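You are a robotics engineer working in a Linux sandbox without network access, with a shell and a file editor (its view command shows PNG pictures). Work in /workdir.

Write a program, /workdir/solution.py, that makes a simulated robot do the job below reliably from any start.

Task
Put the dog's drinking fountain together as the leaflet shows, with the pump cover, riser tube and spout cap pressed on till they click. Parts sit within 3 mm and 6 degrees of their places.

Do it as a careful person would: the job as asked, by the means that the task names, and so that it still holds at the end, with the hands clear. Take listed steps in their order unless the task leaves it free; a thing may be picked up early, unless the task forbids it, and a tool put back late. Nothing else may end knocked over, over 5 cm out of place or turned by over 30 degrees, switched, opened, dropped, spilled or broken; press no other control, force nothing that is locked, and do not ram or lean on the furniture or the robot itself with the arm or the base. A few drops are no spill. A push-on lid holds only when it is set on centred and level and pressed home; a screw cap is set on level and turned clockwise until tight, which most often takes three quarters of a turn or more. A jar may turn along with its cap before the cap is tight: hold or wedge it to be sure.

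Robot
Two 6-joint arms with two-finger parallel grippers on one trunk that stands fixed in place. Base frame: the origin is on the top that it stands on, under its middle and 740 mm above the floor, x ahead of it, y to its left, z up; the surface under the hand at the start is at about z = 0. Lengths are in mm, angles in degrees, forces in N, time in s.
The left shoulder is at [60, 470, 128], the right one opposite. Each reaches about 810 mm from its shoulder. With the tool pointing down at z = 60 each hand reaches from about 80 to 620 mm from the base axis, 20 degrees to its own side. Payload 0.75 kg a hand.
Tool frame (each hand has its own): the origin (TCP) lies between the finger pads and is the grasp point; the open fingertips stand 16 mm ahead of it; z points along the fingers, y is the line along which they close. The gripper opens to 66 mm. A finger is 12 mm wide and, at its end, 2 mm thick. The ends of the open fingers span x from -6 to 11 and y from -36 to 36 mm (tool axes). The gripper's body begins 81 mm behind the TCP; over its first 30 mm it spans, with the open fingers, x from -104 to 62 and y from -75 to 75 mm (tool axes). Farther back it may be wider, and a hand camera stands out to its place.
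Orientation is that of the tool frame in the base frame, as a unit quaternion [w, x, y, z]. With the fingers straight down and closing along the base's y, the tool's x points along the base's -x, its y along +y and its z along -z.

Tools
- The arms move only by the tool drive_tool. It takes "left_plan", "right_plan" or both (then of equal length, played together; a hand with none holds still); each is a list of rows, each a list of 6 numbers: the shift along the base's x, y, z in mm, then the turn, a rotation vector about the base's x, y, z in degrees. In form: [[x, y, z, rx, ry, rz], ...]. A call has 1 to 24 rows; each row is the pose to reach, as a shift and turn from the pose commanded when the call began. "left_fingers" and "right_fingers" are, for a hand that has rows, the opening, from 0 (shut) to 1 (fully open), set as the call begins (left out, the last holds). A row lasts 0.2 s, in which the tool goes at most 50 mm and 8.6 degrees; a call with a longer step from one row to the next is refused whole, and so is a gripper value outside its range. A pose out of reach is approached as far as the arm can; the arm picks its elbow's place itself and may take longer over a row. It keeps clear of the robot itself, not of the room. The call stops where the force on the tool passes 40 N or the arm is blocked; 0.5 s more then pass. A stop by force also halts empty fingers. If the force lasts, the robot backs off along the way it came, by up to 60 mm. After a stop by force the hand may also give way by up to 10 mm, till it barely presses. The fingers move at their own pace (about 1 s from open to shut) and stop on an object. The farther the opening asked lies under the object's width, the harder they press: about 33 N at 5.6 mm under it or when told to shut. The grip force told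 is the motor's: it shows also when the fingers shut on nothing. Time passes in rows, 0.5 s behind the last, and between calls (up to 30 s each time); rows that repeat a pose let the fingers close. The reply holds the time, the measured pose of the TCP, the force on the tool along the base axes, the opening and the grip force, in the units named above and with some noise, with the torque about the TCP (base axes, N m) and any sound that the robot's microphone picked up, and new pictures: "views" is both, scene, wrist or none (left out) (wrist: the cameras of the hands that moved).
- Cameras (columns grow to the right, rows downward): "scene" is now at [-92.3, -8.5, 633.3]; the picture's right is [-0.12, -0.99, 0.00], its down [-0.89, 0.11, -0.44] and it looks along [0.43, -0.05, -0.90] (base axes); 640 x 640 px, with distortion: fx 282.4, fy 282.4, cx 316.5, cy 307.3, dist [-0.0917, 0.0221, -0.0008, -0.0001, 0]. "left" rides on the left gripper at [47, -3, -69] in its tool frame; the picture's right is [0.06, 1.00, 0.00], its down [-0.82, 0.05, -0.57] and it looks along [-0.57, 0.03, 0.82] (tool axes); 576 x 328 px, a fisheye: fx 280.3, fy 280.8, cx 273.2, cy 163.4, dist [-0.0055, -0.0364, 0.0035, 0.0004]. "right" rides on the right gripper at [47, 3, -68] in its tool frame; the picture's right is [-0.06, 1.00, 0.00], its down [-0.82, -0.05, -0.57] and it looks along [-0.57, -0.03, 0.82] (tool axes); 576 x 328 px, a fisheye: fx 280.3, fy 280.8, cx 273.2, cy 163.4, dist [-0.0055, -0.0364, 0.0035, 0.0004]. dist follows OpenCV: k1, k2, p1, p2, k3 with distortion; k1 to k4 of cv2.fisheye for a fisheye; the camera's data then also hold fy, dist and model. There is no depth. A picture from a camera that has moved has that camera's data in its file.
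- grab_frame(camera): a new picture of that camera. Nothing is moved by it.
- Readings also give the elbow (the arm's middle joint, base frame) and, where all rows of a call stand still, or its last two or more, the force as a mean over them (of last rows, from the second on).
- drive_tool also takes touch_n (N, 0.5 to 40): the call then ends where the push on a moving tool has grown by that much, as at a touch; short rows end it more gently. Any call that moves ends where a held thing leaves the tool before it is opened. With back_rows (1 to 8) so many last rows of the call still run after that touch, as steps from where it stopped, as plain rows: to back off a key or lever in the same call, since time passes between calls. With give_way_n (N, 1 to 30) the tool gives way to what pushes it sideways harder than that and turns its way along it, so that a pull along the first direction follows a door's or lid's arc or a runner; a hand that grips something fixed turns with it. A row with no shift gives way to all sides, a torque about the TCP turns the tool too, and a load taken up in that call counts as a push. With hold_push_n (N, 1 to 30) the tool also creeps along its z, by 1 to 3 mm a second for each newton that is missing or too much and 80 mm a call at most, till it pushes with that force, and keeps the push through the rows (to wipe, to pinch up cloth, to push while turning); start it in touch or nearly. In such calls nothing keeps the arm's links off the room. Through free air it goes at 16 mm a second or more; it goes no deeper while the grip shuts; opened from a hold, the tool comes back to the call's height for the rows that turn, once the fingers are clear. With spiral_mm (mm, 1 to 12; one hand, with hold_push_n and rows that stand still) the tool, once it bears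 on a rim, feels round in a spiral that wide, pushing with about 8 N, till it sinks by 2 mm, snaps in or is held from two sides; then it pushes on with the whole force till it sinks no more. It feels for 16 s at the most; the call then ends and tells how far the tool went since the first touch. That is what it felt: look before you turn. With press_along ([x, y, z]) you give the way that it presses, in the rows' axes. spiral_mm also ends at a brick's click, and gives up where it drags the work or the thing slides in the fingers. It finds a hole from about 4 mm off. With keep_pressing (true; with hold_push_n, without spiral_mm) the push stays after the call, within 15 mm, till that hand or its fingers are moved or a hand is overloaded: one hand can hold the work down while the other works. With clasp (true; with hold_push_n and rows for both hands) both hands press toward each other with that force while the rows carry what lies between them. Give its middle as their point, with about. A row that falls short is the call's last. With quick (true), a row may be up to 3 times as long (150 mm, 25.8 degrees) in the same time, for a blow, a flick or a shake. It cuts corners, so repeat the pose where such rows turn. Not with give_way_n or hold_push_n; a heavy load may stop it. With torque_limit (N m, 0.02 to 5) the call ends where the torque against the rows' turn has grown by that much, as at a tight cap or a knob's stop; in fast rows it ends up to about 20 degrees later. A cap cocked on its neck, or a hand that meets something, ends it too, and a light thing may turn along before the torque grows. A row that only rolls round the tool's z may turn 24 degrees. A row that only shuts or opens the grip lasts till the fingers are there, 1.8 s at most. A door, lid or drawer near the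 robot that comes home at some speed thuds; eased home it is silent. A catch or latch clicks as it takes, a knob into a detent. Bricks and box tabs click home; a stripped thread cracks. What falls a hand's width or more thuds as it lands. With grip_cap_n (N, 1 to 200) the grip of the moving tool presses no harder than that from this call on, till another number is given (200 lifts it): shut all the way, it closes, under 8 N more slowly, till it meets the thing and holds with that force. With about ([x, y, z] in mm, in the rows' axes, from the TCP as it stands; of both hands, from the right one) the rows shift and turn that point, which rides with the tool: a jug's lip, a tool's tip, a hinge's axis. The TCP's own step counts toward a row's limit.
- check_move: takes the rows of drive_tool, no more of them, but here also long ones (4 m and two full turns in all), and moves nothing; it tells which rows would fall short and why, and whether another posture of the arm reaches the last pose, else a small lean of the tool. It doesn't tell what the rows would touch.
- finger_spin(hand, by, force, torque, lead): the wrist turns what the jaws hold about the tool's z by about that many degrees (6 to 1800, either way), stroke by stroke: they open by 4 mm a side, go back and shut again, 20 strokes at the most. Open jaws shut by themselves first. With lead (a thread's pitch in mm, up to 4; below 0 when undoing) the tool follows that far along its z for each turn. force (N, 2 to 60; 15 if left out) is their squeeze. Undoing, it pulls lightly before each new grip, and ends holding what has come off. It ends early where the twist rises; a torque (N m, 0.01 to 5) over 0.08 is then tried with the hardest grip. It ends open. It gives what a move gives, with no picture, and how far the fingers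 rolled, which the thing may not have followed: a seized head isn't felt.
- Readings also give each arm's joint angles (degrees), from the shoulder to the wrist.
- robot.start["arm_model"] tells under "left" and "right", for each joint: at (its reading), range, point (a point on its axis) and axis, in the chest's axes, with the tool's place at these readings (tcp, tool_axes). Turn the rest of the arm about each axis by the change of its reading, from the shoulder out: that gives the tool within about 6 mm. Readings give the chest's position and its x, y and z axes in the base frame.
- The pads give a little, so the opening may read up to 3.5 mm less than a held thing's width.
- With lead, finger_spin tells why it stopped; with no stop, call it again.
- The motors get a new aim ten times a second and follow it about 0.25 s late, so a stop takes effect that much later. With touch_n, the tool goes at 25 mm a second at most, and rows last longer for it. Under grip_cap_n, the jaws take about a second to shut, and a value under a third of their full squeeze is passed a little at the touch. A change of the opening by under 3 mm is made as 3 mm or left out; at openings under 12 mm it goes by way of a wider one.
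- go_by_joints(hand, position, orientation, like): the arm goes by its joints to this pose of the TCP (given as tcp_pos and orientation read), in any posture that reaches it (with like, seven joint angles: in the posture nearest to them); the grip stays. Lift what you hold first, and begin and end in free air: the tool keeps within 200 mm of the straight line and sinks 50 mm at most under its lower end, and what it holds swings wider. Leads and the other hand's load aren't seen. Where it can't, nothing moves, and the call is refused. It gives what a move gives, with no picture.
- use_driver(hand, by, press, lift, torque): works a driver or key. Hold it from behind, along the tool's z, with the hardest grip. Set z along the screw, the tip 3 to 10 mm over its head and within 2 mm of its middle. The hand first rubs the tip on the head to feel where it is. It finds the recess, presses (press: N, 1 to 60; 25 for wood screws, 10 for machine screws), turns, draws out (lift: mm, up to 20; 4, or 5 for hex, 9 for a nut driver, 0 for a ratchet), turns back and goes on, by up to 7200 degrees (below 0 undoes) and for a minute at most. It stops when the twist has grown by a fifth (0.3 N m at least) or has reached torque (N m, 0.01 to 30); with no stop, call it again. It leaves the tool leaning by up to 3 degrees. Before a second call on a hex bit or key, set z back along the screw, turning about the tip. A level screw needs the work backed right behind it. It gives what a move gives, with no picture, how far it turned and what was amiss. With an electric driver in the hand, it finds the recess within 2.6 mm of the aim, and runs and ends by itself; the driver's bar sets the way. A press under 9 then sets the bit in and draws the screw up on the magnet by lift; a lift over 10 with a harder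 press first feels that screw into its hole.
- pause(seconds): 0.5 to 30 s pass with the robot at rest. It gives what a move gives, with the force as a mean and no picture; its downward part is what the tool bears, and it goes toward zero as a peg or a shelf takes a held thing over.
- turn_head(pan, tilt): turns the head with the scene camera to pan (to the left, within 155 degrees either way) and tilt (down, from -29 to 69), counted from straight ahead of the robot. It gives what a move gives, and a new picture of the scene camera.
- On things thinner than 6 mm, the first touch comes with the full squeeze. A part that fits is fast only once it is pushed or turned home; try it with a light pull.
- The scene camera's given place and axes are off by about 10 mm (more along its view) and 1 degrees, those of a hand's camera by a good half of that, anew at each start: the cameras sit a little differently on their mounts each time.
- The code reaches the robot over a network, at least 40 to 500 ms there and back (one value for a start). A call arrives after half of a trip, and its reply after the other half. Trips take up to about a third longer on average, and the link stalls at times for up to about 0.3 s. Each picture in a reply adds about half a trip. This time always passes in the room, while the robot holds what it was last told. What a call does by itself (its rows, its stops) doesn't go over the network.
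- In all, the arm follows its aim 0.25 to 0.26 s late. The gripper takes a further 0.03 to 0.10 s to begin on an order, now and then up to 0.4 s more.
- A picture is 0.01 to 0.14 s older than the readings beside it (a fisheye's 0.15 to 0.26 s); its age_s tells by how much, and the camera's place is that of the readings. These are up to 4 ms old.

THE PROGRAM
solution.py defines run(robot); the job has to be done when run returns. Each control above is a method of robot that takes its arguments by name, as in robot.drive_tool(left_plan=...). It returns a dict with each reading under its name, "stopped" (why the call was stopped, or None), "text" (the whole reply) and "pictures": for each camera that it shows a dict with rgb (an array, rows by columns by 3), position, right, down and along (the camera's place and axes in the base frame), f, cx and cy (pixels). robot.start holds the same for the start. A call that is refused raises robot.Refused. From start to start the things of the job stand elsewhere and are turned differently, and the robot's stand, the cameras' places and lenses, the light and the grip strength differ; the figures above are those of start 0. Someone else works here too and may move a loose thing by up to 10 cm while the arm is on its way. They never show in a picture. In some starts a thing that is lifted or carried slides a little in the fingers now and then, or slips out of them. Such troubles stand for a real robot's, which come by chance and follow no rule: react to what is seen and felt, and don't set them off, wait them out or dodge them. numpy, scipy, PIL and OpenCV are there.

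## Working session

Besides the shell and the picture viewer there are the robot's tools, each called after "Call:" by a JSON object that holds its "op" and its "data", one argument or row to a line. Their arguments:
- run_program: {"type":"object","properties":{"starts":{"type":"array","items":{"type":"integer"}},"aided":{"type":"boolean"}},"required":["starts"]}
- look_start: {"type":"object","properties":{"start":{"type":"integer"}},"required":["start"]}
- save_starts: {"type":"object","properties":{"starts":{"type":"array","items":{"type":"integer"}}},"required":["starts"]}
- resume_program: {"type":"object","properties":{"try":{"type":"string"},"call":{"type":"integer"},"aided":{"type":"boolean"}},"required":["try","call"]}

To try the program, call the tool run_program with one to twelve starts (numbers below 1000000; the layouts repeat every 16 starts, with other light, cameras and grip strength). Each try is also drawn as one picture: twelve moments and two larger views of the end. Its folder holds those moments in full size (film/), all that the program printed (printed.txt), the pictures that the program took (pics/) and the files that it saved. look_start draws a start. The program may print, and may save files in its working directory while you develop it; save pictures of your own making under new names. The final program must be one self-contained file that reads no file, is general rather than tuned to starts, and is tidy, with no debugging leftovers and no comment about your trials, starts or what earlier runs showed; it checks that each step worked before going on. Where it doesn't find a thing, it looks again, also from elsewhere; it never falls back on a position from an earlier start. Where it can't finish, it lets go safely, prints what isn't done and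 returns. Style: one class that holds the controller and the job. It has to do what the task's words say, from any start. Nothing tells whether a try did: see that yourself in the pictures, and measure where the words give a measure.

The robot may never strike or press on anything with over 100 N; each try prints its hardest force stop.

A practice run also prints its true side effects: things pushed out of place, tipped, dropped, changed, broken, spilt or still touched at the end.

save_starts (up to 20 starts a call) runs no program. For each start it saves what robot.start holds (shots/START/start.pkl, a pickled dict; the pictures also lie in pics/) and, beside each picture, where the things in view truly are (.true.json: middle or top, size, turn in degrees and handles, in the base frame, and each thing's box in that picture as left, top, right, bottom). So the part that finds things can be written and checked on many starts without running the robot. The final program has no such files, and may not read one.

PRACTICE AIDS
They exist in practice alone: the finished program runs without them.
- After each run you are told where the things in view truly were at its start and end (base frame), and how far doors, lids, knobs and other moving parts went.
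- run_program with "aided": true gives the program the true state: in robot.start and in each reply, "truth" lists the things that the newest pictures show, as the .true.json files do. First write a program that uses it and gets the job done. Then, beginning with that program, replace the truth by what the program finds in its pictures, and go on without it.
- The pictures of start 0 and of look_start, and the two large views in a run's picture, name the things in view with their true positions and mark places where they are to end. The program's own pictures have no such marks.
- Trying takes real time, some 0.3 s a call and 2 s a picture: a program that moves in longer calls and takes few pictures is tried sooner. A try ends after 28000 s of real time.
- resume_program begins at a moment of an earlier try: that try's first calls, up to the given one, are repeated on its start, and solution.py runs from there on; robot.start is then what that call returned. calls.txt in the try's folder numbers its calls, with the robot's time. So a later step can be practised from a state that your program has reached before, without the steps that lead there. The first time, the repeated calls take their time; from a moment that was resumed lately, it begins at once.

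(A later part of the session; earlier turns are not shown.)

```bash
cd /workdir && cat src/e_motion.py
```

```text
    # ---- moving

    def joints_to(self, hand, pose):
        """The joint readings at which the fingers truly have this pose."""
        joints = wanted = joints_for(hand, pose)
        for _ in range(5):
            joints = joints + wanted - joints_for(hand, true_tool_pose(hand, joints, self.errors[hand]))
        return joints

    def drive(self, hand, commands, **options):
        """Command joint angles, row by row.  Tell whether all rows were played."""
        path = [self.command[hand]]
        for joints in commands:
            start, end = tool_pose(hand, path[-1]), tool_pose(hand, joints)
            length = max(np.linalg.norm(end[0] - start[0]) / 44,
                         np.linalg.norm(turn_between(start[1], end[1])) / 7.2)
            path += list(np.linspace(path[-1], joints, int(length) + 2)[1:])
        for first in range(1, len(path), 18):
            start = tool_pose(hand, self.command[hand])
            positions, rotations = tool_pose(hand, np.array(path[first:first + 18]))
            rows = np.c_[positions - start[0], turn_between(start[1], rotations)]
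            reply = self.take(self.robot.drive_tool(**{hand + "_plan": rows.tolist()}, **options))
            stopped = reply["stopped"] or any("out of reach" in key for key in reply)
            self.command[hand] = self.joints(hand) if stopped else path[first:first + 18][-1]
            if self.load[hand] and self.opening(hand) < 4:
                self.lose(hand)
            if stopped:
                return False
        return True

    def lose(self, hand):
        """Note where the held part has left the fingers."""
        name, self.lost = self.load[hand].part.name, self.load_pose(hand)
        self.load[hand] = None
        raise Mishap(f"the {name} slipped out of the fingers")

    def load_pose(self, hand):
        return compose(self.tool(hand), self.load[hand].pose)

    def lead(self, hand):
        """How far each joint's command is ahead of it, as far as friction can explain that."""
        return np.clip(self.command[hand] - self.joints(hand), -PLAY, PLAY)

    def follow(self, hand, path):
        """Go along joint readings in free air, each command ahead by what friction takes."""
        before, lead, commands = self.joints(hand), self.lead(hand), []
        for joints in path:
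            way = np.sign(joints - before) * (np.abs(joints - before) > 0.08 * PLAY + 0.02)
            lead = np.where(way != 0, way * np.maximum(way * lead, 0.6 * PLAY), lead)
            commands.append(joints + lead)
            before = joints
        done = self.drive(hand, commands + commands[-1:])
        self.command[hand] = self.joints(hand) + self.lead(hand)
        return done

    def shares(self, start, end, pace):
        """How far along a move each row lies, eased at both ends."""
        length = max(np.linalg.norm(end[0] - start[0]) / pace,
                     np.linalg.norm(turn_between(start[1], end[1])) * 6 / pace)
        even = np.linspace(0, 1, int(1.3 * length) + 2)[1:]
        return 0.4 * even + 0.6 * (1 - np.cos(np.pi * even)) / 2

    def line(self, hand, pose, pace=30.0):
        """Move the fingers straight to a pose, by at most pace a row."""
        start = self.tool(hand)
        shares = self.shares(start, pose, pace)[:, None]
        poses = (start[0] + shares * (pose[0] - start[0]),
                 turn(shares * turn_between(start[1], pose[1])) @ start[1])
        return self.follow(hand, self.joints_to(hand, poses))

    def swing(self, hand, pose):
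        """Move to a pose with all joints turning evenly."""
        start, end = self.joints(hand), self.joints_to(hand, pose)
        pace = 40.0 if self.load[hand] is None else 28.0
        count = int(1.3 * max(np.abs(end - start).max() * 6,
                              np.linalg.norm(pose[0] - self.tool(hand)[0]) * 1.1) / pace) + 2
        even = np.linspace(0, 1, count)[1:, None]
        return self.follow(hand, start + (0.4 * even + 0.3 * (1 - np.cos(np.pi * even))) * (end - start))

    def miss(self, hand, pose, point):
        """How far a point that rides with the tool lies from where a pose puts it."""
        return compose(self.tool(hand), upright(point))[0] - compose(pose, upright(point))[0]

    def slopes(self, hand, point):
        """How a point that rides with the tool shifts, and the tool turns, with each joint (6 x 6)."""
        nudged = self.joints(hand) + 0.01 * np.vstack([np.zeros(6), np.eye(6)])
        places, rotations = compose(true_tool_pose(hand, nudged, self.errors[hand]), upright(point))
        return 100 * np.c_[places[1:] - places[0], turn_between(rotations[0], rotations[1:])].T

    def steer(self, hand, point, shift, turning=(0, 0, 0)):
        """The change of command for a small shift; while the shoulder sticks, the others stand in."""
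        slopes, others = self.slopes(hand, point), [0, 2, 3, 4, 5]
        change = np.linalg.solve(slopes, np.r_[shift, turning])
        if abs(self.lead(hand)[1] + change[1]) < 0.9 * PLAY[1]:
            slopes[3:] *= 0.5
            change[others] += np.linalg.lstsq(slopes[:, others], slopes[:, 1] * change[1], rcond=None)[0]
        return change

    def nudge(self, hand, pose, point, drop, slack=0.0):
        """Take one step down, steering back what a point is off sideways by more than slack."""
        miss = self.miss(hand, pose, point)
        shift = np.r_[-unit(miss[:2]) * np.clip(0.8 * (aside(miss) - slack), 0, 3), -drop]
        turning = 0.25 * turn_between(self.tool(hand)[1], pose[1])
        done = self.drive(hand, [self.command[hand] + self.steer(hand, point, shift, turning)])
        self.note("step", hand, self.miss(hand, pose, point), self.push(hand), drop)
        return done

    def descend(self, hand, pose, point, height, slack=0.0):
        """Creep down until a point that rides with the tool is this high above a pose.

        Every step goes down, so that friction keeps each joint on one side of its play.
        Tell whether it got there.
        """
        lowest, stalled = np.inf, 0.0
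        while (above := self.miss(hand, pose, point)[2]) > height + 0.8:
            if above < lowest - 1:
                lowest, stalled = above, 0.0
            drop = np.clip(0.65 * (above - height), 1.5, 5.0)
            if self.push(hand) > 15 or stalled > (4 if self.push(hand) > 7.5 else 14):
                return False
            if not self.nudge(hand, pose, point, drop, slack):
                return False
            stalled += drop
        return True

    def wiggle(self, hand, point):
        """Circle a little, keeping the push, so that a part slides off a chamfer."""
        circle = spin(2, np.arange(0, 450, 45))[:, :, 0] * 2.5
        self.drive(hand, [self.command[hand] + self.steer(hand, point, shift) for shift in circle]
                   + [self.command[hand]])

    def press(self, hand, point, clicks):
        """Push a point that rides with the tool straight down, ever harder, until so many have clicked."""
        joints, start, slopes = self.joints(hand), self.tool(hand), self.slopes(hand, point)
        force, back = 8.0, np.zeros(6)
        while self.clicks < clicks and force < 45:
            done = self.drive(hand, [joints - force * np.degrees(slopes[2]) / 1000 / STIFFNESS + back] * 2)
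            miss = self.miss(hand, start, point)
            self.note("press", force, miss, turn_between(start[1], self.tool(hand)[1]))
            if not done or miss[2] < -4.5:
                break
            back -= np.linalg.solve(slopes, np.r_[1.5 * miss[:2], np.zeros(4)])
            force += 4 if self.push(hand) < 28 else 2
        self.relax(hand)

    def relax(self, hand):
        """Stop pushing on whatever the hand has met."""
        self.drive(hand, [self.joints(hand)] * 2)

    def set_fingers(self, hand, opening):
        """Open or shut the fingers.  Tell whether nothing stopped that."""
        opening = min(opening, 66.0)
        rows = 2 + int(min(abs(opening - self.opening(hand)), 60) / 20)
        return self.drive(hand, [self.command[hand]] * rows, **{hand + "_fingers": opening / 66})

    def look(self, hand):
        self.drive(hand, [self.command[hand]], views="wrist")
        return self.shot(hand, self.reply)

    def overview(self, pan=0.0, tilt=57.0):
        return self.shot("scene", self.take(self.robot.turn_head(pan=pan, tilt=tilt)))

    # ---- planning

    def clearance(self, hand, joints, opening, load=None, over=None):
        """The least gap between arm and surroundings at each of these joint readings (n, 6).

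        Things that stand under the place `over` are left out, except for the basin's wall:
        the whole hand has to be on the fingers' side of it, or above it.
        """
        position, rotation = true_tool_pose(hand, joints, self.errors[hand])
        body = body_points()
        points = np.vstack([body, finger_points(opening)])
        if load is not None:
            rim = spin(2, np.arange(0, 360, 20))[:, :, 0] * load.part.radius
            rim = np.vstack([rim, rim / 2, rim + (0 if load.part.wide else load.part.height) * UP])
            points = np.vstack([points, rim @ load.pose[1].T + load.pose[0]])
        read, read_axes = tool_pose(hand, joints)
        from_pole = aside(read[:, None] + points @ read_axes.swapaxes(1, 2)).min(1)
        points = position[:, None] + points @ rotation.swapaxes(1, 2)
        wrist = position - HAND * rotation[..., 2]
        elbow = SHOULDER[hand] + UPPER_ARM * (
            spin(2, joints[:, 0]) @ spin(1, joints[:, 1] + ELBOW_KINK - 90))[..., 0]
        forearm = wrist[:, None] + (elbow - wrist)[:, None] * np.linspace(0.15, 1, 6)[:, None]
        bulk = np.r_[np.zeros(points.shape[1]), np.full(6, 42.0)]
        points = np.concatenate([points, forearm], 1)
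        rings = [(x, y, -np.inf, radius + 5, top) for x, y, radius, top in COLUMNS]
        for thing in self.things:
            x, y, radius, top = extent(thing)
            if thing.part is BASIN:
                inside = self.in_basin(position)[:, None]
                rings += [(x, y, np.where(inside, 99, -np.inf), np.where(inside, np.inf, radius), top),
                          (x, y, np.where(inside, 88, -np.inf), radius, 75)]
            elif over is None or np.hypot(x - over[0], y - over[1]) > radius:
                rings.append((x, y, -np.inf, radius, top))
        gap = self.leaflet_distance(points) - 8 if self.leaflet else np.full(points.shape[:2], np.inf)
        gap[:, :len(body)] = np.minimum(gap, points[..., 2])[:, :len(body)]
        for x, y, inner, outer, top in rings:
            radius = np.hypot(points[..., 0] - x, points[..., 1] - y)
            beside, above = np.maximum(radius - outer, inner - radius), points[..., 2] - top
            gap = np.minimum(gap, np.where((beside > 0) & (above > 0), np.hypot(beside, above),
                                           np.maximum(beside, above)))
        return np.minimum((gap - bulk).min(1), np.maximum(2 * (from_pole - POLE_ROOM), -2))

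    def route(self, hand, goal):
        """The safest low way from above the hand to above a goal: its least gap and its corners."""
        start, load = self.tool(hand), self.load[hand]

        def stand_off(pose):
            """Next to the head's pole, the hand has to come and go straight."""
            return [(pose[0] + 60 * unit(pose[0] * [1, 1, 0]), pose[1])] if aside(pose[0]) < 125 else []

        def judge(first, last, *via):
            corners = [first, *stand_off(first), *via, *stand_off(last), last]
            joints = np.array([self.joints_to(hand, pose) for pose in corners])
            path = np.linspace(joints[:-1], joints[1:], 28, axis=1)
            gaps = self.clearance(hand, path.reshape(-1, 6), self.opening(hand), load).reshape(-1, 28)
            risk = (np.maximum(SAFE_GAP + 4 - gaps, 0) ** 2).mean(1)
            length = np.abs(np.diff(joints, axis=0)).max(1)
            return SimpleNamespace(corners=corners, gap=gaps.min() - min(gaps[0, 0], 0),
                                   risk=risk @ (length + 5) / 60)

        lowest = BASIN.height + 20 + (16 if load is None else max(load.pose[0][2], 16))
        best = None
        for height in np.arange(lowest, 300, 18):
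            way = judge(*[self.highest(hand, pose, height) for pose in (start, goal)])
            best = way if best is None or way.risk < 0.9 * best.risk else best
            if best.risk < 1:
                return best
        first, last = [self.highest(hand, pose, 230) for pose in (start, goal)]
        ends = [self.joints_to(hand, pose) for pose in (first, last)]
        between = ends[0] + self.random.random((80, 1)) * (ends[1] - ends[0])
        positions, rotations = true_tool_pose(hand, between, self.errors[hand])
        positions[:, :2] += self.random.normal(0, 100, (80, 2))
        positions[:, 2] = self.random.uniform(140, 290, 80)
        rotations = spin(2, self.random.normal(0, 25, 80)) @ rotations
        usable = within_range(self.joints_to(hand, (positions, rotations)))
        for via in zip(positions[usable], rotations[usable]):
            way = judge(first, last, via)
            best = way if way.risk < 0.7 * best.risk - 3 else best
        return best

    def highest(self, hand, pose, height):
        """The pose raised to this height, or as far towards it as the arm reaches."""
        lifts = np.linspace(0, max(height - pose[0][2], 0), 24)
        poses = pose[0] + np.outer(lifts, UP), np.tile(pose[1], (24, 1, 1))
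        reached = np.logical_and.accumulate(within_range(self.joints_to(hand, poses)))
        return raised(pose, lifts[max(reached.sum() - 1, 0)])

    def go_over(self, hand, pose):
        """Go up, across and down to a pose."""
        now = self.tool(hand)
        if aside(pose[0] - now[0]) < 12 and np.linalg.norm(turn_between(pose[1], now[1])) < 12:
            done = self.line(hand, raised(now, pose[0][2] + 8 - now[0][2]), 15)
            done = done and self.line(hand, pose, 10)
        else:
            way = self.route(hand, pose)
            self.note("route", way)
            if way.gap < -3:
                raise Mishap(f"the {hand} hand has no clear way")
            done = way.corners[0][0][2] < now[0][2] + 3 or self.line(hand, way.corners[0])
            for corner in way.corners[1:]:
                done = done and self.swing(hand, corner)
            done = done and self.line(hand, pose)
        if not done:
            raise Mishap(f"the {hand} hand was stopped on its way")

    def back_off(self, hand):
        """Stop pushing and lift the hand, edging away from the head's pole if that is in the way."""
        self.relax(hand)
        for _ in range(3):
            if self.line(hand, self.highest(hand, self.tool(hand), 200), 20):
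                return
            position, rotation = self.tool(hand)
            self.line(hand, (position + 5 * unit(position * [1, 1, 0]) + 3 * UP, rotation))

    def park(self, *hands):
        for hand in hands:
            if not self.parked[hand]:
                self.go_over(hand, station(hand, *PARKING))
                self.parked[hand] = True

    def travel(self, hand, pose):
        """Take a hand to a pose, with the other one out of its way."""
        self.park(HANDS[hand == "left"])
        self.parked[hand] = False
        self.go_over(hand, pose)

    def awkwardness(self, hand, pose, yaws, tilts, gap):
        """The cost of tool poses: little room, a twisted wrist, or a way that was blocked before."""
        twist = (yaws - heading_of(pose[0].mean(0) - SHOULDER[hand]) + 180) % 360 - 180
        cost = np.maximum(SAFE_GAP - gap, 0) ** 2 / 25 + (twist / 70) ** 2 + np.abs(tilts) / 12
        for position, rotation in self.blocked:
            angle = np.linalg.norm(turn_between(rotation, pose[1]), axis=1)
            cost += 10 * np.exp(-(angle / 30) ** 2) * (np.linalg.norm(pose[0] - position, axis=1) < 50)
        return np.where(gap > 0, cost, np.inf)

    def viewpoints(self, hand, place, distance):
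        """Tool poses from which a hand's camera sees a place, each with its cost and line of sight."""
        yaws, tilts = [grid.ravel() for grid in np.meshgrid(np.arange(0.0, 360, 15), (-15.0, 0, 15, 30))]
        rotations = facing(yaws, tilts)
        eyes = place - distance * rotations @ SIGHT
        pose = eyes - rotations @ self.mount[hand][0], rotations
        joints, basin = self.joints_to(hand, pose), self.find_all(BASIN)[0].position
        gap = self.clearance(hand, joints, 66.0) - 12
        gap[~within_range(joints) | hidden(BASIN.profile, eyes - basin, place - basin)] = 0
        cost = self.awkwardness(hand, pose, yaws, tilts, gap) + self.random.random(len(gap))
        return [SimpleNamespace(hand=hand, cost=cost[i], pose=(pose[0][i], rotations[i]),
                                line=place - eyes[i]) for i in np.flatnonzero(np.isfinite(cost))]

    def look_at(self, place, distance, hands=HANDS, count=1):
        """Take pictures of a place with one hand's camera, each from another side."""
        views, shots = [view for hand in hands for view in self.viewpoints(hand, place, distance)], []
        while views and len(shots) < count:
            best = min(views, key=lambda view: view.cost)
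            views = [view for view in views
                     if view.hand == best.hand and angle_between(view.line, best.line) > 22]
            if self.opening(best.hand) < 60:
                self.set_fingers(best.hand, 66)
            self.travel(best.hand, best.pose)
            shots.append(self.look(best.hand))
        return shots

    def stances(self, part, pose, turning, lift, most_tilt=90, roll=0.0, yaws=YAWS):
        """The best way to hold a part with this pose, for each hand and angle to the part's axis.

        Fingers that are rolled sideways tip the part along as they close.
        """
        pitch, found = 5 * round(lean(pose) / 5), {}
        if 25 < pitch < 155:
            yaws, pitches = heading_of(pose[1][:, 2]) + np.array([0, 180]), np.array([pitch, -pitch])
        else:
            pitches = 180 * round(pitch / 180)
        tilts = TILTS[np.abs(TILTS) <= most_tilt]
        yaws, pitches, tilts = [grid.ravel() for grid in np.broadcast_arrays(yaws, pitches, tilts[:, None])]
        tool = grip_pose(part, pose, yaws, tilts, turning, roll)
        for hand in HANDS:
            joints, gap = self.joints_to(hand, tool), np.zeros(len(yaws))
            usable = within_range(joints) & within_range(self.joints_to(hand, raised(tool, lift)))
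            if usable.any():
                gap[usable] = self.clearance(hand, joints[usable], min(part.width + 24, 66),
                                             over=pose[0] + part.waist * pose[1][:, 2])
            cost = self.awkwardness(hand, tool, yaws, tilts, gap) + abs(roll) / 3
            for i in np.argsort(cost)[:np.isfinite(cost).sum()]:
                found.setdefault((hand, (pitches[i] + tilts[i]) % 360),
                                 SimpleNamespace(cost=cost[i], yaw=yaws[i], tilt=tilts[i], roll=roll,
                                                 pose=pose, hand=hand, turning=turning))
        return found

    def free_spots(self, part, origin):
        """Places on the table to put a part down at, well apart and the handiest first."""
        places = TABLE[::4, ::4].reshape(-1, 2)
        room = np.hypot(part.radius, part.height / 2)
        places = places[(places[:, 0] > 30) & (np.abs(places[:, 1]) < 480)]
        places = places[self.standing_room(places, room + 14)]
        roomy = sum(self.standing_room(places, room + margin) for margin in (25, 40, 55, 70))
        places = np.insert(places, 2, 0, axis=1)
        far = np.array([np.linalg.norm(places - SHOULDER[hand], axis=1) for hand in HANDS])
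        nearest = np.argmin([np.linalg.norm(origin - SHOULDER[hand]) for hand in HANDS])
        rank = (np.maximum(far[[nearest, 1]] - 470, 0).sum(0) / 15 - 1.5 * roomy
                + np.maximum(260 - far.min(0), 0) / 15 + aside(places - origin) / 150)
        spots = []
        while len(spots) < 8 and np.isfinite(rank).any():
            spots.append(places[rank.argmin()])
            rank[aside(places - spots[-1]) < 45] = np.inf
        return spots

    def seat_stances(self, step, yaws=YAWS):
        seat = upright(self.seat_of(step))
        return self.stances(step.part, seat, False, entry_height(step), step.tilt, yaws=yaws)

    def relay(self, step, picks, origin, turning):
        """The best carry to a spot on the table, counting what is then left to do from there."""
        part, ends, plans = step.part, self.seat_stances(step), []
        for spot in self.free_spots(part, origin):
            stand = self.stances(part, upright(spot), turning, lift_off(part))
            onward = min(carry(stand, ends).cost, 60)
            plans.append(carry(picks, stand, onward))
            if turning:
                for heading in range(0, 360, 30):
                    lying = self.stances(part, resting(part, spot, 90, heading), True, lift_off(part))
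                    plans.append(carry(picks, lying, onward + carry(lying, stand, 3 * RELAY_COST).cost))
                inverted = self.stances(part, resting(part, spot, 180, 0), True, lift_off(part))
                plans.append(carry(picks, inverted, onward + 100))
        return min(plans + [carry({}, {})], key=lambda plan: plan.cost)

    def plan(self, thing, step):
        """How to bring a thing on: to its seat, or first to a handier spot or pose on the table."""
        part, turning = thing.part, lean(pose_of(thing)) > 25
        picks = self.stances(part, pose_of(thing), turning, lift_off(part))
        best = carry({} if turning else picks, self.seat_stances(step))
        best.relay = False
        if best.cost > RELAY_COST:
            for roll in (-15.0, 15.0) if part.grip_height > 20 else ():
                rolled = self.stances(part, pose_of(thing), turning, lift_off(part), roll=roll)
                picks.update({grip: stance for grip, stance in rolled.items()
                              if grip not in picks or stance.cost < picks[grip].cost})
            self.forget(thing)
            other = self.relay(step, picks, thing.position, turning)
            self.things.append(thing)
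            if other.cost + RELAY_COST < best.cost:
                best, other.relay = other, True
        if not np.isfinite(best.cost):
            self.give_up_on(thing, "cannot be reached")
        return best
```

```bash
cd /workdir && cat src/f_job.py
```

```text
    # ---- looking for things

    def survey(self):
        """Take pictures of the whole table with both hands and the head."""
        shots = []
        for hand in HANDS:
            for numbers in SURVEY + [PARKING]:
                if self.things:
                    self.travel(hand, station(hand, *numbers))
                else:
                    self.swing(hand, station(hand, *numbers))
                if numbers is not PARKING:
                    shots.append(self.look(hand))
            self.parked[hand] = True
        return shots + [self.overview()]

    def map_table(self):
        shots = [self.shot(hand, self.robot.start) for hand in HANDS]
        for _ in range(2):
            shots += self.survey()
            self.build_map(shots)
            if self.find_all(BASIN):
                return
        raise Mishap("the basin is nowhere to be seen")

    def look_from_above(self):
        self.park(*HANDS)
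        return [self.overview(pan, 60.0) for pan in (25.0, -25.0)]

    def inspect(self, step, place, reach):
        """Look closely for a step's part near a place, resting in any way, or at its seat."""
        part, seat = step.part, self.seat_of(step)
        place = np.r_[place[:2], self.ground(place)]
        shots = self.look_at(place + 15 * UP, 180 + part.radius * part.wide, count=2)
        if not shots:
            return None
        poses = self.likely_rests(shots, part, place, reach)
        poses = poses[:10] + [pose for pose in poses[10:] if lean(pose) % 180 < 1]
        if aside(seat - place) < reach:
            poses += [upright(seat + share * step.depth * UP) for share in (0, 0.5, 1)]
        thing = self.identify(shots, part, poses)
        # The riser's ends look alike, so it is taken to point the way it did before.
        if thing and part is RISER and thing.rotation[:, 2] @ (self.lost[1][:, 2] if self.lost else UP) < 0:
            thing.position, thing.rotation = reversed_pose(part, pose_of(thing))
        self.note("inspect", part, place, thing)
        self.recent += shots
        return thing

    def hiding_places(self, part):
        """Where to look for a part and how far around: a quick round and a thorough one."""
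        basin, tried, self.recent = self.find_all(BASIN)[0].position, [], []

        def hinted(look_round):
            self.recent += look_round()
            for place, _ in self.candidates(self.recent, part, 3):
                if all(aside(place - other) > 20 for other in tried):
                    tried.append(place)
                    yield place, 50

        first = [(self.lost[0], 50)] if self.lost else []
        if self.lost and aside(self.lost[0] - basin) < BASIN.radius + 40:
            first.append((basin, 84))
        last = [(thing.position, 84) for thing in self.things if thing.part.wide and not thing.seated]
        return chain(first, hinted(self.look_from_above)), chain(hinted(self.survey), last)

    def find(self, step):
        """The loose part for a step: the one that came on the map last, unless one is lost."""
        found = [thing for thing in self.find_all(step.part) if not thing.seated]
        if found and self.lost is None:
            return found[-1]
        found = []
        for places, enough in zip(self.hiding_places(step.part), (SURE / 2, 0)):
            for place, reach in places:
                found += filter(None, [self.inspect(step, place, reach)])
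                if found and found[-1].merit > SURE:
                    break
            best = max(found, key=lambda thing: thing.merit, default=None)
            if best and best.merit > enough:
                self.things, self.lost = self.things + [best], None
                return best
        raise Mishap(f"the {step.part.name} is nowhere to be seen")

    def give_up_on(self, thing, trouble, missed=False):
        """Take a thing off the map, to be looked for anew; a place where it was missed is doubted."""
        self.forget(thing)
        self.lost = pose_of(thing)
        self.missed += [extent(thing)] * missed
        raise Mishap(f"the {thing.part.name} {trouble}")

    def check_fountain(self, shot):
        """Refine the fountain's place by a picture; it must be there if the picture should show it."""
        found = [self.observe(shot, thing) for thing in self.wide_parts() if self.shows(shot, thing)]
        if found and not any(found):
            raise Mishap("the basin is not where it was")

    def trace_fountain(self):
        """Where the head sees the basin, by its rim and its blue wall."""
        self.park(*HANDS)
        shot, basin, shifts = self.overview(), self.find_all(BASIN)[0], level_shifts(150, 2.5)
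        eye = self.eye(shot)
        wall = spin(2, np.arange(0, 360, 10))[:, :, 0] * 102.5 + 52 * UP
        wall = basin.position + wall[~hidden(RIM.profile, wall, eye[0] - basin.position)]
        blue = sample(shot.colours["blue"], project(shot.lens, (wall + shifts[:, None] - eye[0]) @ eye[1]))
        merit = outline_merit(shot, RIM, relative(eye, pose_of(basin)), [], shifts @ eye[1], 2.5)
        merit *= 1 + blue.mean(1) / 255
        self.note("trace", shifts[merit.argmax()], merit.max(), merit[aside(shifts) < 10].max())
        return basin.position + shifts[merit.argmax()]

    def view_fountain(self):
        """Measure the fountain from above with an empty hand.  Give the picture, if it shows it."""
        hands, top = [hand for hand in HANDS if not self.load[hand]], self.wide_parts()[-1]
        for shot in self.look_at(top.position * [1, 1, 0] + 90 * UP, 220, hands):
            found = [seen for reach in (5.0, 12.0, 20.0) if (seen := self.sight(shot, top, reach, 1.0))]
            best = max(found, key=lambda seen: seen.fit.support, default=None)
            if best and aside(best.level[0] - top.position) > 4:
                self.move(top, best.level[0])
            if sum(self.observe(shot, thing) for thing in self.wide_parts()):
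                return shot
        return None

    def locate_fountain(self):
        """A hand's picture of the fountain, which is followed with the head if it has been moved."""
        basin = self.find_all(BASIN)[0]
        known, shot = basin.position, self.view_fountain()
        if shot is None:
            self.move(basin, self.trace_fountain())
            shot = self.view_fountain()
        if shot is None:
            self.move(basin, known)
            raise Mishap("the basin is nowhere to be seen")
        return shot

    def seat_of(self, step):
        if step.part is FILTER:
            return (self.find_all(TRAY)[0].position + self.pocket) * [1, 1, 0] + step.seat * UP
        return self.find_all(BASIN)[0].position + step.seat * UP

    # ---- handling a part

    def measure_load(self, hand, shot):
        """Measure how the held part sits in the fingers: as it was gripped, unless it has slid."""
        load, mount = self.load[hand], self.mount[hand]
        screens, axes = self.screens(shot, load), np.eye(5)
        axes[:3, :3] = mount[1]
        firm, loose = [axes.T @ np.diag(np.array(spread) ** -2.0) @ axes
                       for spread in ([0.6, 0.3, 1.0, 0.5, 0.7], [2.5, 0.5, 5.0, 1.0, 5.0])]
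        for reach in (4.0, 12.0, 24.0):
            fit = fit_outline(shot, load.part, relative(mount, load.pose), screens, reach, loose, reach > 5)
            if fit and fit.support > 0.45 - 0.12 * load.part.rough:
                break
        else:
            self.note("load unseen", fit and (fit.support, fit.colour))
            if load.part.squeeze and not (fit and fit.colour > 0.3):
                self.lose(hand)
            return
        gripped = relative(mount, load.gripped)
        miss, weight = pose_change(gripped, fit.pose) + fit.offset, fit.root.T @ fit.root
        for trust in (firm, loose):
            change = np.linalg.solve(weight + trust, weight @ miss)
            if change @ trust @ miss < 20:
                break
        load.pose = compose(mount, changed(gripped, change))
        self.note("load", fit, change @ trust @ miss, trust is loose, relative(load.gripped, load.pose))

    def has_slid(self, hand):
        """Whether the held part has slid too far in the fingers to be carried on like that."""
        load = self.load[hand]
        shift, turned = relative(load.gripped, load.pose)
        return (np.linalg.norm(shift + (turned[:, 2] - UP) * load.part.grip_height) > 7
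                or self.opening(hand) < load.part.width - 6)

    def confirm(self, hand, thing):
        """Look at a thing under the hand; take it off the map if it isn't there any more."""
        shot = self.look(hand)
        if self.shows(shot, thing) and not self.observe(shot, thing):
            self.give_up_on(thing, "is not where it was", missed=True)

    def pick(self, thing, stance):
        hand, part = stance.hand, thing.part

        def grip():
            yaw = stance.yaw
            if 25 < lean(stance.pose) < 155:
                yaw += heading_of(thing.rotation[:, 2]) - heading_of(stance.pose[1][:, 2])
            return grip_pose(part, pose_of(thing), yaw, stance.tilt, stance.turning, stance.roll)

        self.set_fingers(hand, part.width + 24)
        self.travel(hand, raised(grip(), lift_off(part)))
        self.confirm(hand, thing)
        self.line(hand, raised(grip(), max(lift_off(part) - 18, 24)), 12)
        self.descend(hand, grip(), FINGERTIPS, 10, 0.5)
        self.confirm(hand, thing)
        height = -1.0 if stance.turning else 0.5
        self.descend(hand, grip(), FINGERTIPS, height, 0.5)
        # A joint that sticks and then gives can drop the hand too far.
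        if self.miss(hand, grip(), FINGERTIPS)[2] < height - 3:
            self.line(hand, raised(grip(), 10), 10)
            self.descend(hand, grip(), FINGERTIPS, height + 1, 0.5)
        if self.miss(hand, grip(), FINGERTIPS)[2] > 4:
            self.blocked.append(self.tool(hand))
            raise Mishap(f"the hand does not get down to the {part.name}")
        self.set_fingers(hand, part.squeeze)
        self.forget(thing)
        position, rotation = relative(self.tool(hand), pose_of(thing))
        self.note("grip", position - relative(grip(), pose_of(thing))[0], self.opening(hand))
        if abs(self.opening(hand) - part.width + 1.5) > 5:
            self.set_fingers(hand, part.width + 24)
            self.give_up_on(thing, "is not between the fingers", missed=True)
        pose = position * [1, 0, 1], spin(1, np.degrees(np.arctan2(rotation[0, 2], rotation[2, 2])))
        self.load[hand] = SimpleNamespace(part=part, pose=pose, gripped=pose)
        low = self.tool(hand)
        self.line(hand, raised(low, 25), 10)
        self.measure_load(hand, self.look(hand))
        if self.has_slid(hand):
            sunk = thing.position[2] - compose(low, self.load[hand].pose)[0][2]
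            self.descend(hand, raised(low, sunk), FINGERTIPS, -1.0, 2.0)
            self.lost = self.release(hand)
            raise Mishap(f"the {part.name} has slid in the fingers")

    def holding_pose(self, stance, pose):
        """The tool pose that gives the held part this pose."""
        position, rotation = self.load[stance.hand].pose
        tool = facing(stance.yaw, stance.tilt)
        axis, wanted = tool @ rotation[:, 2], pose[1][:, 2]
        tool = turn(unit(np.cross(axis, wanted)) * angle_between(axis, wanted)) @ tool
        return pose[0] - tool @ position, tool

    def release(self, hand):
        """Stop pushing, open the fingers and lift the hand clear.  Tell where the part was let go."""
        self.relax(hand)
        part, pose = self.load[hand].part, self.load_pose(hand)
        self.load[hand] = None
        for _ in range(4):
            if self.set_fingers(hand, part.width + 14):
                break
            self.line(hand, raised(self.tool(hand), 2))
        self.line(hand, raised(self.tool(hand), lift_off(part)), 15)
        return pose

    def put_down(self, stance):
        """Set the held part on the table.  Unless upright, it may roll and is looked for anew."""
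        hand, load = stance.hand, self.load[stance.hand]
        self.travel(hand, raised(self.holding_pose(stance, stance.pose), 25))
        self.measure_load(hand, self.look(hand))
        self.descend(hand, self.holding_pose(stance, stance.pose), load.pose[0], -1.0, 2.0)
        pose = self.release(hand)
        if lean(stance.pose) < 1:
            self.things.append(new_thing(load.part, upright(pose[0] * [1, 1, 0])))
            self.confirm(hand, self.things[-1])
        else:
            self.lost = pose

    def slide_in(self, hand, step, pose):
        """Lower the held part into its place.  Tell how far above its seat it stays."""
        foot = self.load[hand].pose[0]
        self.line(hand, raised(pose, step.depth + 18), 10)
        self.note("begin", hand, step)
        self.descend(hand, pose, foot, step.depth + 3)
        for _ in range(4):
            miss = self.miss(hand, pose, foot)
            if aside(miss) < 0.6 or miss[2] < step.depth:
                break
            self.nudge(hand, pose, foot, 0.5)
        self.note("aimed", hand, step)
        self.descend(hand, pose, foot, step.stop, 0.3)
        caught = min(step.guided - 0.5, step.stop + 5.5)
        for _ in range(2):
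            if self.miss(hand, pose, foot)[2] > caught and self.push(hand) > 7:
                self.note("down", hand, step)
                self.wiggle(hand, foot)
                self.descend(hand, pose, foot, step.stop, 1.0)
        self.note("down", hand, step)
        return self.miss(hand, pose, foot)[2]

    def insert(self, step, stance):
        """Bring the held part into its place and let go; one that clicks is pressed first."""
        hand, load = stance.hand, self.load[stance.hand]

        def hover(height):
            self.travel(hand, raised(self.holding_pose(stance, upright(self.seat_of(step))), height))
            shot = self.look(hand)
            self.measure_load(hand, shot)
            self.check_fountain(shot)
            if self.has_slid(hand) or lean(relative(load.gripped, load.pose)) > 10:
                raise Mishap(f"the {load.part.name} has slid in the fingers")

        if entry_height(step) > step.depth + 40:
            hover(entry_height(step) + 4)
        for offset in ((0, 0, 0), (-1.5, 0, 0), (1.5, 0, 0), (0, 1.5, 0), (0, -1.5, 0)):
            hover(step.depth + 30)
            place = self.seat_of(step) + spin(2, stance.yaw) @ offset
            if self.slide_in(hand, step, self.holding_pose(stance, upright(place))) < step.guided:
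                break
        else:
            self.blocked.append(self.tool(hand))
            raise Mishap(f"the {load.part.name} does not go in")
        if step.clicks:
            self.press(hand, load.pose[0], self.clicks_due(step))
        self.note("rests", hand, step)
        self.release(hand)

    def clicks_due(self, step):
        """How many push fits are home once this step is done."""
        return sum(other.clicks for other in STEPS[:self.done]) + step.clicks

    def touch_top(self, step, stance):
        """Push on the top of a part in its place with the fingertips.  Tell how high it stands."""
        hand, (opening, height) = stance.hand, step.pad
        rotation, tips = facing(stance.yaw, stance.tilt), FINGERTIPS + [0, 0, 3]
        height += 4.7 * abs(np.sin(np.radians(stance.tilt)))
        pose = self.seat_of(step) + height * UP - rotation @ tips, rotation
        clear = raised(pose, max(step.depth, 16) + 12)
        self.travel(hand, clear)
        self.set_fingers(hand, opening)
        self.descend(hand, pose, tips, 0, 0.5)
        above = self.miss(hand, pose, tips)[2]
        self.note("tips", self.miss(hand, pose, tips), self.push(hand))
        if above < min(step.guided, 6) and step.clicks:
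            self.press(hand, tips, self.clicks_due(step))
        self.line(hand, clear, 15)
        self.set_fingers(hand, 66)
        return above

    def looks_seated(self, hand, step, thing):
        """Whether the hand's camera shows a thing near its seat at all, and whether exactly in it."""
        shot = self.look(hand)
        self.check_fountain(shot)
        thing.position, thing.rotation = upright(self.seat_of(step))
        seen = self.sight(shot, thing, 5.0, 2.0, least_colour=0)
        colour = colour_share(shot, step.part, relative(self.eye(shot), pose_of(thing)),
                              self.screens(shot, thing))
        self.note("placed", thing, seen, colour)
        if seen is None or (step.part.wide and colour < 0.2):
            return colour > 0.4 and not step.part.wide, False
        return True, (aside(seen.level[0] - thing.position) < 3 and lean(seen.pose) < 3
                      and abs(seen.pose[0][2] - thing.position[2]) < 2 and seen.fit.support > 0.6)

    def settle(self, step, stance, thing):
        """Push a thing that was let go at its seat home, if need be.  Tell whether it is home."""
        there, exact = self.looks_seated(stance.hand, step, thing)
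        if step.clicks:
            for _ in range(2):
                if there and self.clicks < self.clicks_due(step):
                    self.touch_top(step, stance)
            return self.clicks >= self.clicks_due(step)
        if exact:
            return True
        # A part tips about the line between the fingers, so it is first pushed from across that line.
        across = self.seat_stances(step, stance.yaw + np.r_[-130:-49:5, 50:131:5]).values()
        across = [way for way in across if way.hand == stance.hand and way.cost < 12 and step.pad[0]]
        return any(self.touch_top(step, way) < 3 and self.looks_seated(way.hand, step, thing)[0]
                   for way in sorted(across, key=lambda way: way.cost)[:1] + [stance])

    # ---- the job

    def fit_part(self, step):
        """Bring a step's part on by one carry.  Tell whether it is in its place now."""
        thing = self.find(step)
        if step.part is FILTER and not self.in_basin(thing.position):
            if not self.find_pocket(self.locate_fountain()):
                raise Mishap("no free pocket is to be seen in the tray")
        # A part that is seen in its place is only pushed, unless pushing has failed before.
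        in_place = np.linalg.norm(thing.position - self.seat_of(step)) < 4 and lean(pose_of(thing)) < 6
        in_place = in_place and (not self.misfits or not (self.misfits[-1] or step.clicks))
        if in_place:
            stance = min(self.seat_stances(step).values(), key=lambda stance: stance.cost)
            self.travel(stance.hand, raised(grip_pose(step.part, stance.pose, stance.yaw, stance.tilt),
                                            lift_off(step.part)))
        else:
            plan = self.plan(thing, step)
            self.note("plan", step.part.name, plan)
            self.pick(thing, plan.pick)
            if plan.relay:
                self.put_down(plan.put)
                return False
            self.insert(step, stance := plan.put)
            self.things.append(thing := new_thing(step.part, upright(self.seat_of(step))))
        if not self.settle(step, stance, thing):
            # A riser that fails to click twice running is taken to stand on its head.
            if self.misfits and step.part is RISER:
                thing.position, thing.rotation = reversed_pose(RISER, pose_of(thing))
            self.misfits.append(in_place)
            self.give_up_on(thing, "does not click" if step.clicks else "does not sit in its place")
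        thing.seated, thing.expected = True, thing.position
        return True

    def empty_hands(self):
        """Put down on the table whatever is held."""
        for hand in HANDS:
            if load := self.load[hand]:
                self.measure_load(hand, self.look(hand))
                axis = load.pose[1][:, 2]
                angle = 5 * round(np.degrees(np.arctan2(-axis[0], -axis[2])) / 5) % 360
                held = {(hand, angle): SimpleNamespace(cost=0.0)}
                plan = self.relay(STEPS[self.done], held, self.tool(hand)[0], 30 < angle < 330)
                if not np.isfinite(plan.cost):
                    raise Mishap(f"there is no room to put the {load.part.name} down")
                self.put_down(plan.put)

    def recover(self):
        """After a mishap: back off, find the fountain again, and empty the hands."""
        for hand in HANDS:
            if self.load[hand]:
                self.measure_load(hand, self.look(hand))
            if not self.parked[hand]:
                self.back_off(hand)
        self.locate_fountain()
        self.empty_hands()

    def do_step(self, step):
        troubled, self.missed, self.misfits = False, [], []
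        for _ in range(ATTEMPTS):
            try:
                if troubled:
                    self.recover()
                troubled = False
                if self.fit_part(step):
                    return
            except self.troubles as mishap:
                print(f"Trouble with the {step.part.name}: {mishap}.")
                self.note("MISHAP", mishap)
                troubled = True
        raise Mishap(f"the {step.part.name} could not be fitted")

    def withdraw(self):
        """Let go of whatever is held, as low as can be, and take the hands away."""
        try:
            self.empty_hands()
        except self.troubles:
            for hand in HANDS:
                if self.load[hand]:
                    self.descend(hand, raised(self.tool(hand), -self.tool(hand)[0][2]), FINGERTIPS, 0)
                    self.release(hand)
        self.park(*HANDS)

    def run(self):
        try:
            self.map_table()
            while self.done < len(STEPS):
                self.note("state")
                self.do_step(STEPS[self.done])
                self.done += 1
        except self.troubles as mishap:
            print(f"Giving up: {mishap}.")
        try:
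            self.withdraw()
        except self.troubles as mishap:
            print(f"The hands are not clear: {mishap}.")
        left = [step.part.name for step in STEPS[self.done:]]
        print(f"Not fitted: {', '.join(left)}." if left else "The fountain is put together.")


def run(robot):
    FountainJob(robot).run()
```

```bash
cd /workdir && cat src/a_kit.py src/z_dev.py; cat dev/st.py
```

```text
"""Put the dog's drinking fountain together with two arms and their cameras.

Every part is a solid of revolution, so it is found by its colour and measured by
fitting its outline to the edges in a picture.  The same measurements calibrate the
arms, whose readings are off by millimetres and degrees.  Lengths are in mm, angles in
degrees.  A pose is a pair (position, rotation matrix); a part's origin is the middle
of its foot.
"""
from itertools import chain
from types import SimpleNamespace

import cv2
import numpy as np
from scipy.spatial.transform import Rotation

# ---------------------------------------------------------------------------- the kit


def kind(name, colour, core, grip, profile, creases, rough=0.1, squeeze=0.0, lying=(90,)):
    """A kind of part.

    core: radius, bottom and top of the cylinder that shows its colour.
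    grip: its width, the height of the fingertips on it, and its waist, to turn it over by.
    profile: its section as (radius, height) corners; creases: those that show as edges.
    rough: how far its radius may look off.  squeeze: the opening to ask for when gripping it.
    lying: the pitches at which it may lie on its side.
    """
    profile = np.array(profile, float)
    rests = [(0, 0), (180, 0)] + [(pitch, heading) for pitch in lying for heading in range(0, 360, 15)]
    return SimpleNamespace(name=name, colour=colour, core=core, profile=profile, creases=creases,
                           width=grip[0], grip_height=grip[1], waist=grip[2], rough=rough,
                           squeeze=squeeze, radius=profile[:, 0].max(), height=profile[:, 1].max(),
                           wide=profile[:, 0].max() > 50, rests=rests)


BASIN = kind("basin", "blue", (95, 25, 95), (0, 0, 0),
             [(0, 0), (98, 0), (106, 104), (100.7, 104), (99.3, 74.7), (92.2, 74.7), (83.8, 5.7),
              (24.9, 5.7), (24.9, 14.5), (21.9, 14.5), (20.8, 11), (20.8, 5.7), (0, 5.7)],
             [2, 3, 4, 5, 6, 8, 9])
# The basin as it shows when its inside is covered.
RIM = kind("basin", "blue", BASIN.core, (0, 0, 0),
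           [(0, 0), (98, 0), (106, 104), (100.7, 104), (0, 104)], [2, 3])
PUMP = kind("pump", "black", (18, 8, 36), (40, 25, 21),
            [(0, 0), (20, 0), (20, 27), (20, 29), (20, 40), (16.2, 40), (16.2, 43), (15.2, 44),
             (13.6, 44), (13.6, 40), (9, 40), (7.5, 38.5), (7.5, 20), (0, 20)],
            [1, 2, 3, 4, 6, 8, 10, 11], lying=(90, 141))
IMPELLER = kind("impeller", "red", (10, 21, 29), (23, 22, 24),
                [(0, 0), (6.5, 0), (6.5, 18), (12, 18), (11.7, 30.4), (3, 32), (0, 32)],
                [1, 3, 4], rough=0.8, lying=(74, 90))
COVER = kind("pump cover", "grey", (17, 5, 16), (40, 4, 8),
             [(16.3, 0), (20, 0), (20, 16), (18, 18), (6, 18), (6, 31), (5, 32), (3.7, 32),
              (3.7, 15), (16.3, 15)],
             [0, 1, 2, 3, 4, 7], lying=(90, 135))
FOAM = kind("foam sleeve", "yellow", (27, 6, 26), (58, 10, 15),
            [(21, 0), (29, 0), (29, 30), (22, 30), (21, 28)], [0, 1, 2, 3], rough=0.6, squeeze=55.5)
RISER = kind("riser tube", "white", (7, 12, 60), (18, 36, 37),
             [(6, 0), (9.1, 0), (9.1, 72.5), (7.5, 74), (6, 74)], [0, 1, 2, 4])
TRAY = kind("filter tray", "white", (93, 5, 11), (32, 13, 18),
            [(9.5, 0), (97, 0), (97, 11), (16, 11), (16, 24), (9.5, 24)], [1, 2, 4, 5])
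FILTER = kind("carbon filter", "green", (25, 4, 14), (52, 7.5, 9),
              [(0, 0), (26, 0), (26, 16.2), (24.5, 18), (21.9, 18), (0, 18)], [1, 2, 4])
LID = kind("steel lid", "grey", (102, 3, 6), (41, 7.5, 12),
           [(9.4, 0), (99, 0), (99, 3), (106, 3), (106, 6.3), (94, 6.3), (89.2, 3), (82.6, 3),
            (69.7, 3), (20.6, 3.2), (20.6, 15.6), (17.6, 20.3), (9.4, 20.3)],
           [3, 4, 5, 6, 7, 8, 9, 10, 11, 12])
CAP = kind("spout cap", "orange", (17, 4, 16), (38, 4, 9),
           [(9.2, 0), (19, 0), (19, 17.5), (16, 23), (3.7, 26), (3.7, 20), (9.2, 20)], [0, 1, 2, 3, 4],
           lying=(90, 119))


def step(part, seat, depth, guided, tilt, pad, clicks=False, stop=0.0):
    """A step of the leaflet.

    seat: the height of the part's foot in the end.  depth: how far it slides in to get there;
    guided: from how far above it can't miss any more; stop: how far above it is let go.
    tilt: how far the hand may tilt.  pad: the opening and height at which fingertips meet its top.
    """
    return SimpleNamespace(part=part, seat=seat, depth=depth, guided=guided, tilt=tilt, pad=pad,
                           clicks=clicks, stop=stop)


STEPS = [step(PUMP, 6.7, 9.3, 8, 15, (26, 44)),
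         step(IMPELLER, 28.7, 18, 13, 10, (0, 32)),
         step(COVER, 46.7, 4, 4, 10, (22, 18), clicks=True),
         step(FOAM, 16.0, 49, 42, 15, (48, 30), stop=35),
         step(RISER, 65.0, 14, 8, 10, (10, 74), clicks=True),
         step(TRAY, 75.0, 64, 25, 35, (24, 24)),
         step(FILTER, 78.0, 8, 6.5, 15, (42, 18), stop=3),
         step(FILTER, 78.0, 8, 6.5, 15, (42, 18), stop=3),
         step(LID, 100.3, 39, 15, 20, (24, 20)),
         step(CAP, 127.0, 12, 7, 10, (10, 25.5), clicks=True)]
# The tray's pockets lie this far from its axis; the holes in their floors show where.
POCKET_OFFSET, POCKET_FLOOR = 55.0, 3.2
POCKET_HOLES = np.array([(radius * np.cos(a), radius * np.sin(a), 0)
                         for radius, count in ((8, 6), (16.8, 12))
                         for a in np.arange(count) * 2 * np.pi / count])
# How high above a wide part's foot a thing lies that has fallen on it.
FLOORS = {BASIN.name: 5.7, TRAY.name: 11.0, LID.name: 3.2}
# The leaflet is a board that leans back from its front edge.
LEAFLET_WIDTH, LEAFLET_DEPTH, LEAFLET_HEIGHT, LEAFLET_LEAN = 420.0, 193.0, 265.0, 33.0
# The robot's own head pole and arm bases as columns: x, y, radius, top.
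COLUMNS = np.array([(0, 0, 52, 55), (0, 0, 38, 120), (0, 0, 30, 700),
                    (60, 470, 105, 25), (60, 470, 75, 170), (-40, 470, 70, 80),
                    (60, -470, 105, 25), (60, -470, 75, 170), (-40, -470, 70, 80)])
# The robot stops where, by its readings, a hand would come this near to the pole's axis.
POLE_ROOM = 45.0



# ======================================================================= development only
import pickle, traceback, time as _time, os as _os
np.set_printoptions(suppress=True, precision=1, linewidth=220)
_LOG = open("mylog.txt", "a")
_CALLS, _STEPS, _PAIRS, _RESUME = [], [], [], None
_PARTS = {p.name: p for p in (BASIN, PUMP, IMPELLER, COVER, FOAM, RISER, TRAY, FILTER, LID, CAP)}
_TRUE = dict(zip(_PARTS, ('fountain basin', 'fountain pump', 'pump impeller', 'pump cover', 'foam sleeve', 'riser tube', 'filter tray', 'carbon filter', 'steel lid', 'spout cap')))
_NOW, _WALL = {}, []


class _P(pickle.Pickler):
    def persistent_id(s, o): return o.name if isinstance(o, SimpleNamespace) and hasattr(o, "profile") else None


class _U(pickle.Unpickler):
    def persistent_load(s, n): return _PARTS[n]


def _say(*a):
    print(f"[{len(_CALLS)}]", *[round(float(x), 2) if isinstance(x, (float, np.floating)) else x for x in a], file=_LOG, flush=True)


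class _Recorder:
    def __init__(s, robot):
        s._r, s.start, s.Refused = robot, robot.start, robot.Refused

    def __getattr__(s, name):
        def call(**kw):
            t0 = _time.time(); r = getattr(s._r, name)(**kw); _WALL.append(_time.time() - t0)
            _CALLS.append((name, kw, r))
            odd = {k: str(v)[:110] for k, v in r.items() if not k.startswith(("left_", "right_", "chest", "head ", "left joints", "right joints", "stops so")) and k not in ("text", "time_s", "truth", "pictures") and v}
            if odd: _say("  !!", name, odd)
            for n in {t["name"] for t in r.get("truth") or []}:
                _NOW[n] = [np.r_[t["centre"][:2], t["foot_top_z"][0], t["tilt"]] for t in r["truth"] if t["name"] == n]
            return r
        return call


def _truth(job, part, near):
    """Truth and estimate, both from the basin's axis."""
    if _TRUE[part.name] not in _NOW or "fountain basin" not in _NOW: return np.full(4, np.nan)
    mine = near - job.find_all(BASIN)[0].position
    return min((t - np.r_[_NOW["fountain basin"][0][:2], 0, 0] for t in _NOW[_TRUE[part.name]]), key=lambda t: np.linalg.norm(t[:3] - mine))


def _pose_text(job, part, pose):
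    mid = pose[0] + pose[1][:, 2] * part.height / 2
    t = _truth(job, part, mid); b = job.find_all(BASIN)[0].position
    return (part.name, "mid", mid, "lean", lean(pose), "head", heading_of(pose[1][:, 2]), "true", t + np.r_[b, 0])


def _note(self, tag, *a):
    if tag == "state":
        n = len(_CALLS) + (_RESUME[1] if _RESUME else 0)
        _P(open(f"state_{n}.pkl", "wb")).dump({k: v for k, v in self.__dict__.items() if k not in ("robot", "recent", "map_table", "troubles")}); _say("state", n, STEPS[self.done].part.name if self.done < 10 else ""); return
    if tag == "step":
        _STEPS.append((len(_CALLS), *a)); load = self.load[a[0]]
        if load:
            pose = self.load_pose(a[0]); mid = compose(pose, upright(UP * load.part.height / 2))[0]; mid[2] = pose[0][2]
            _PAIRS.append(_truth(self, load.part, mid)[:3] - (mid - self.find_all(BASIN)[0].position))
        return
    if tag == "begin": _PAIRS.clear(); return
    if tag in ("aimed", "down", "rests"):
        hand, step = a; seat = self.seat_of(step); p = self.load_pose(hand)[0]; t = _truth(self, step.part, p); t[:3] -= seat - self.find_all(BASIN)[0].position
        a = (p - seat, "true", t, "Fz", self.push(hand)) + (("true-est", np.mean(_PAIRS, 0)) if tag == "aimed" and _PAIRS else ())
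    if tag == "placed":
        thing, seen, colour = a; t = _truth(self, thing.part, thing.position); t[:3] -= thing.position - self.find_all(BASIN)[0].position
        a = (thing.part.name, *((seen.pose[0] - thing.position, "lean", lean(seen.pose), "sup", seen.fit.support) if seen else ("UNSEEN",)), "col", colour, "true", t)
    if tag == "observe":
        thing, seen, shot = a
        _STEPS.append((len(_CALLS), "observe", thing.part.name, thing.seated, seen and (seen.fit.support, seen.fit.length, seen.pose[0] - thing.position, seen.fit.colour)))
        if seen and np.linalg.norm(seen.pose[0] - thing.position) < 3.5: return
        a = (thing.part.name, *((seen.fit.support, seen.pose[0] - thing.position) if seen else ("UNSEEN",)))
    if tag == "load" and a[1] < 6 and not a[2]: return
    if tag == "load": a = ("sup", a[0].support, "chi", a[1], "SLID" if a[2] else "", a[3][0], np.degrees(a[3][1][:2, 2]))
    if tag == "plan":
        p = a[1]; a = (a[0], p.pick.hand, "tilts", p.pick.tilt, p.put.tilt, "yaws", round(p.pick.yaw), round(p.put.yaw), "roll", p.pick.roll, "cost", p.cost, f"relay {p.put.pose[0]} lean {lean(p.put.pose):.0f}" if p.relay else "")
    if tag == "route":
        if a[0].gap > 14 and len(a[0].corners) == 2: return
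        a = ("gap", a[0].gap, "corners", len(a[0].corners), [c[0] for c in a[0].corners])
    if tag == "guess":
        _STEPS.append((len(_CALLS), "guess", a[0], a[1], [(s.fit.support, s.fit.colour, s.fit.length) for s in a[2]])); return
    if tag == "inspect":
        g = sorted([(round(s[2], 1), round(lean(s[3])), round(heading_of(s[3][1][:, 2]))) for s in _STEPS if s[0] == len(_CALLS) and s[1] == "guess"], reverse=True)[:5]
        a = (a[1], *(_pose_text(self, a[0], pose_of(a[2])) if a[2] else (a[0].name, "NONE", "true", _truth(self, a[0], a[1]) + np.r_[self.find_all(BASIN)[0].position, 0])), str(g).replace("np.float64", ""))
    if tag == "press": a += tuple(self.readings[h + "_force"] for h in HANDS if not self.parked[h])
    _say(tag, *a)


FountainJob.note = _note


def _MAIN(job):
    job.run()


def run(robot):
    rec = _Recorder(robot); t0 = _time.process_time()
    if _RESUME:
        job = FountainJob.__new__(FountainJob); job.__dict__.update(_U(open(f"/workdir/runs/{_RESUME[0]}/state_{_RESUME[1]}.pkl", "rb")).load()); job.robot, job.recent, job.map_table, job.troubles = rec, [], lambda: None, (Mishap, rec.Refused, ValueError)
    else:
        job = FountainJob(rec)
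    try:
        _MAIN(job)
    except Exception:
        traceback.print_exc(file=_LOG); print(traceback.format_exc()[-300:])
    _say("cpu", _time.process_time() - t0, "time", job.readings["time_s"])
    pickle.dump((dict(robot.start), _CALLS), open("log.pkl", "wb")); pickle.dump(_STEPS, open("steps.pkl", "wb")); pickle.dump(_WALL, open("wall.pkl", "wb"))
"""Helpers: load a run's log and states with the current solution's code."""
import sys, os, pickle, glob, numpy as np
os.chdir('/tmp'); sys.path.insert(0, '/workdir'); sys.path.insert(0, '/workdir/dev')
import solution as S
from solution import *
def log(run): return pickle.load(open(f'/workdir/runs/{run}/log.pkl', 'rb'))
def state(run, n):
    job = FountainJob.__new__(FountainJob); job.__dict__.update(S._U(open(f'/workdir/runs/{run}/state_{n}.pkl', 'rb')).load()); job.note = lambda *a: None
    return job
def states(run): return sorted(int(f.split('_')[-1][:-4]) for f in glob.glob(f'/workdir/runs/{run}/state_*.pkl'))
def at(job, L, n):
    job.readings = dict(L[0])
    for c in L[1][:n]: job.readings.update(c[2])
    return L[1][n - 1][2]
def true(L, n, name):
    for c in L[1][:n][::-1]:
        t = [np.r_[t['centre'][:2], t['foot_top_z'][0], t['tilt'], t['yaw']] for t in c[2].get('truth') or [] if name in t['name']]
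        if t: return t
```

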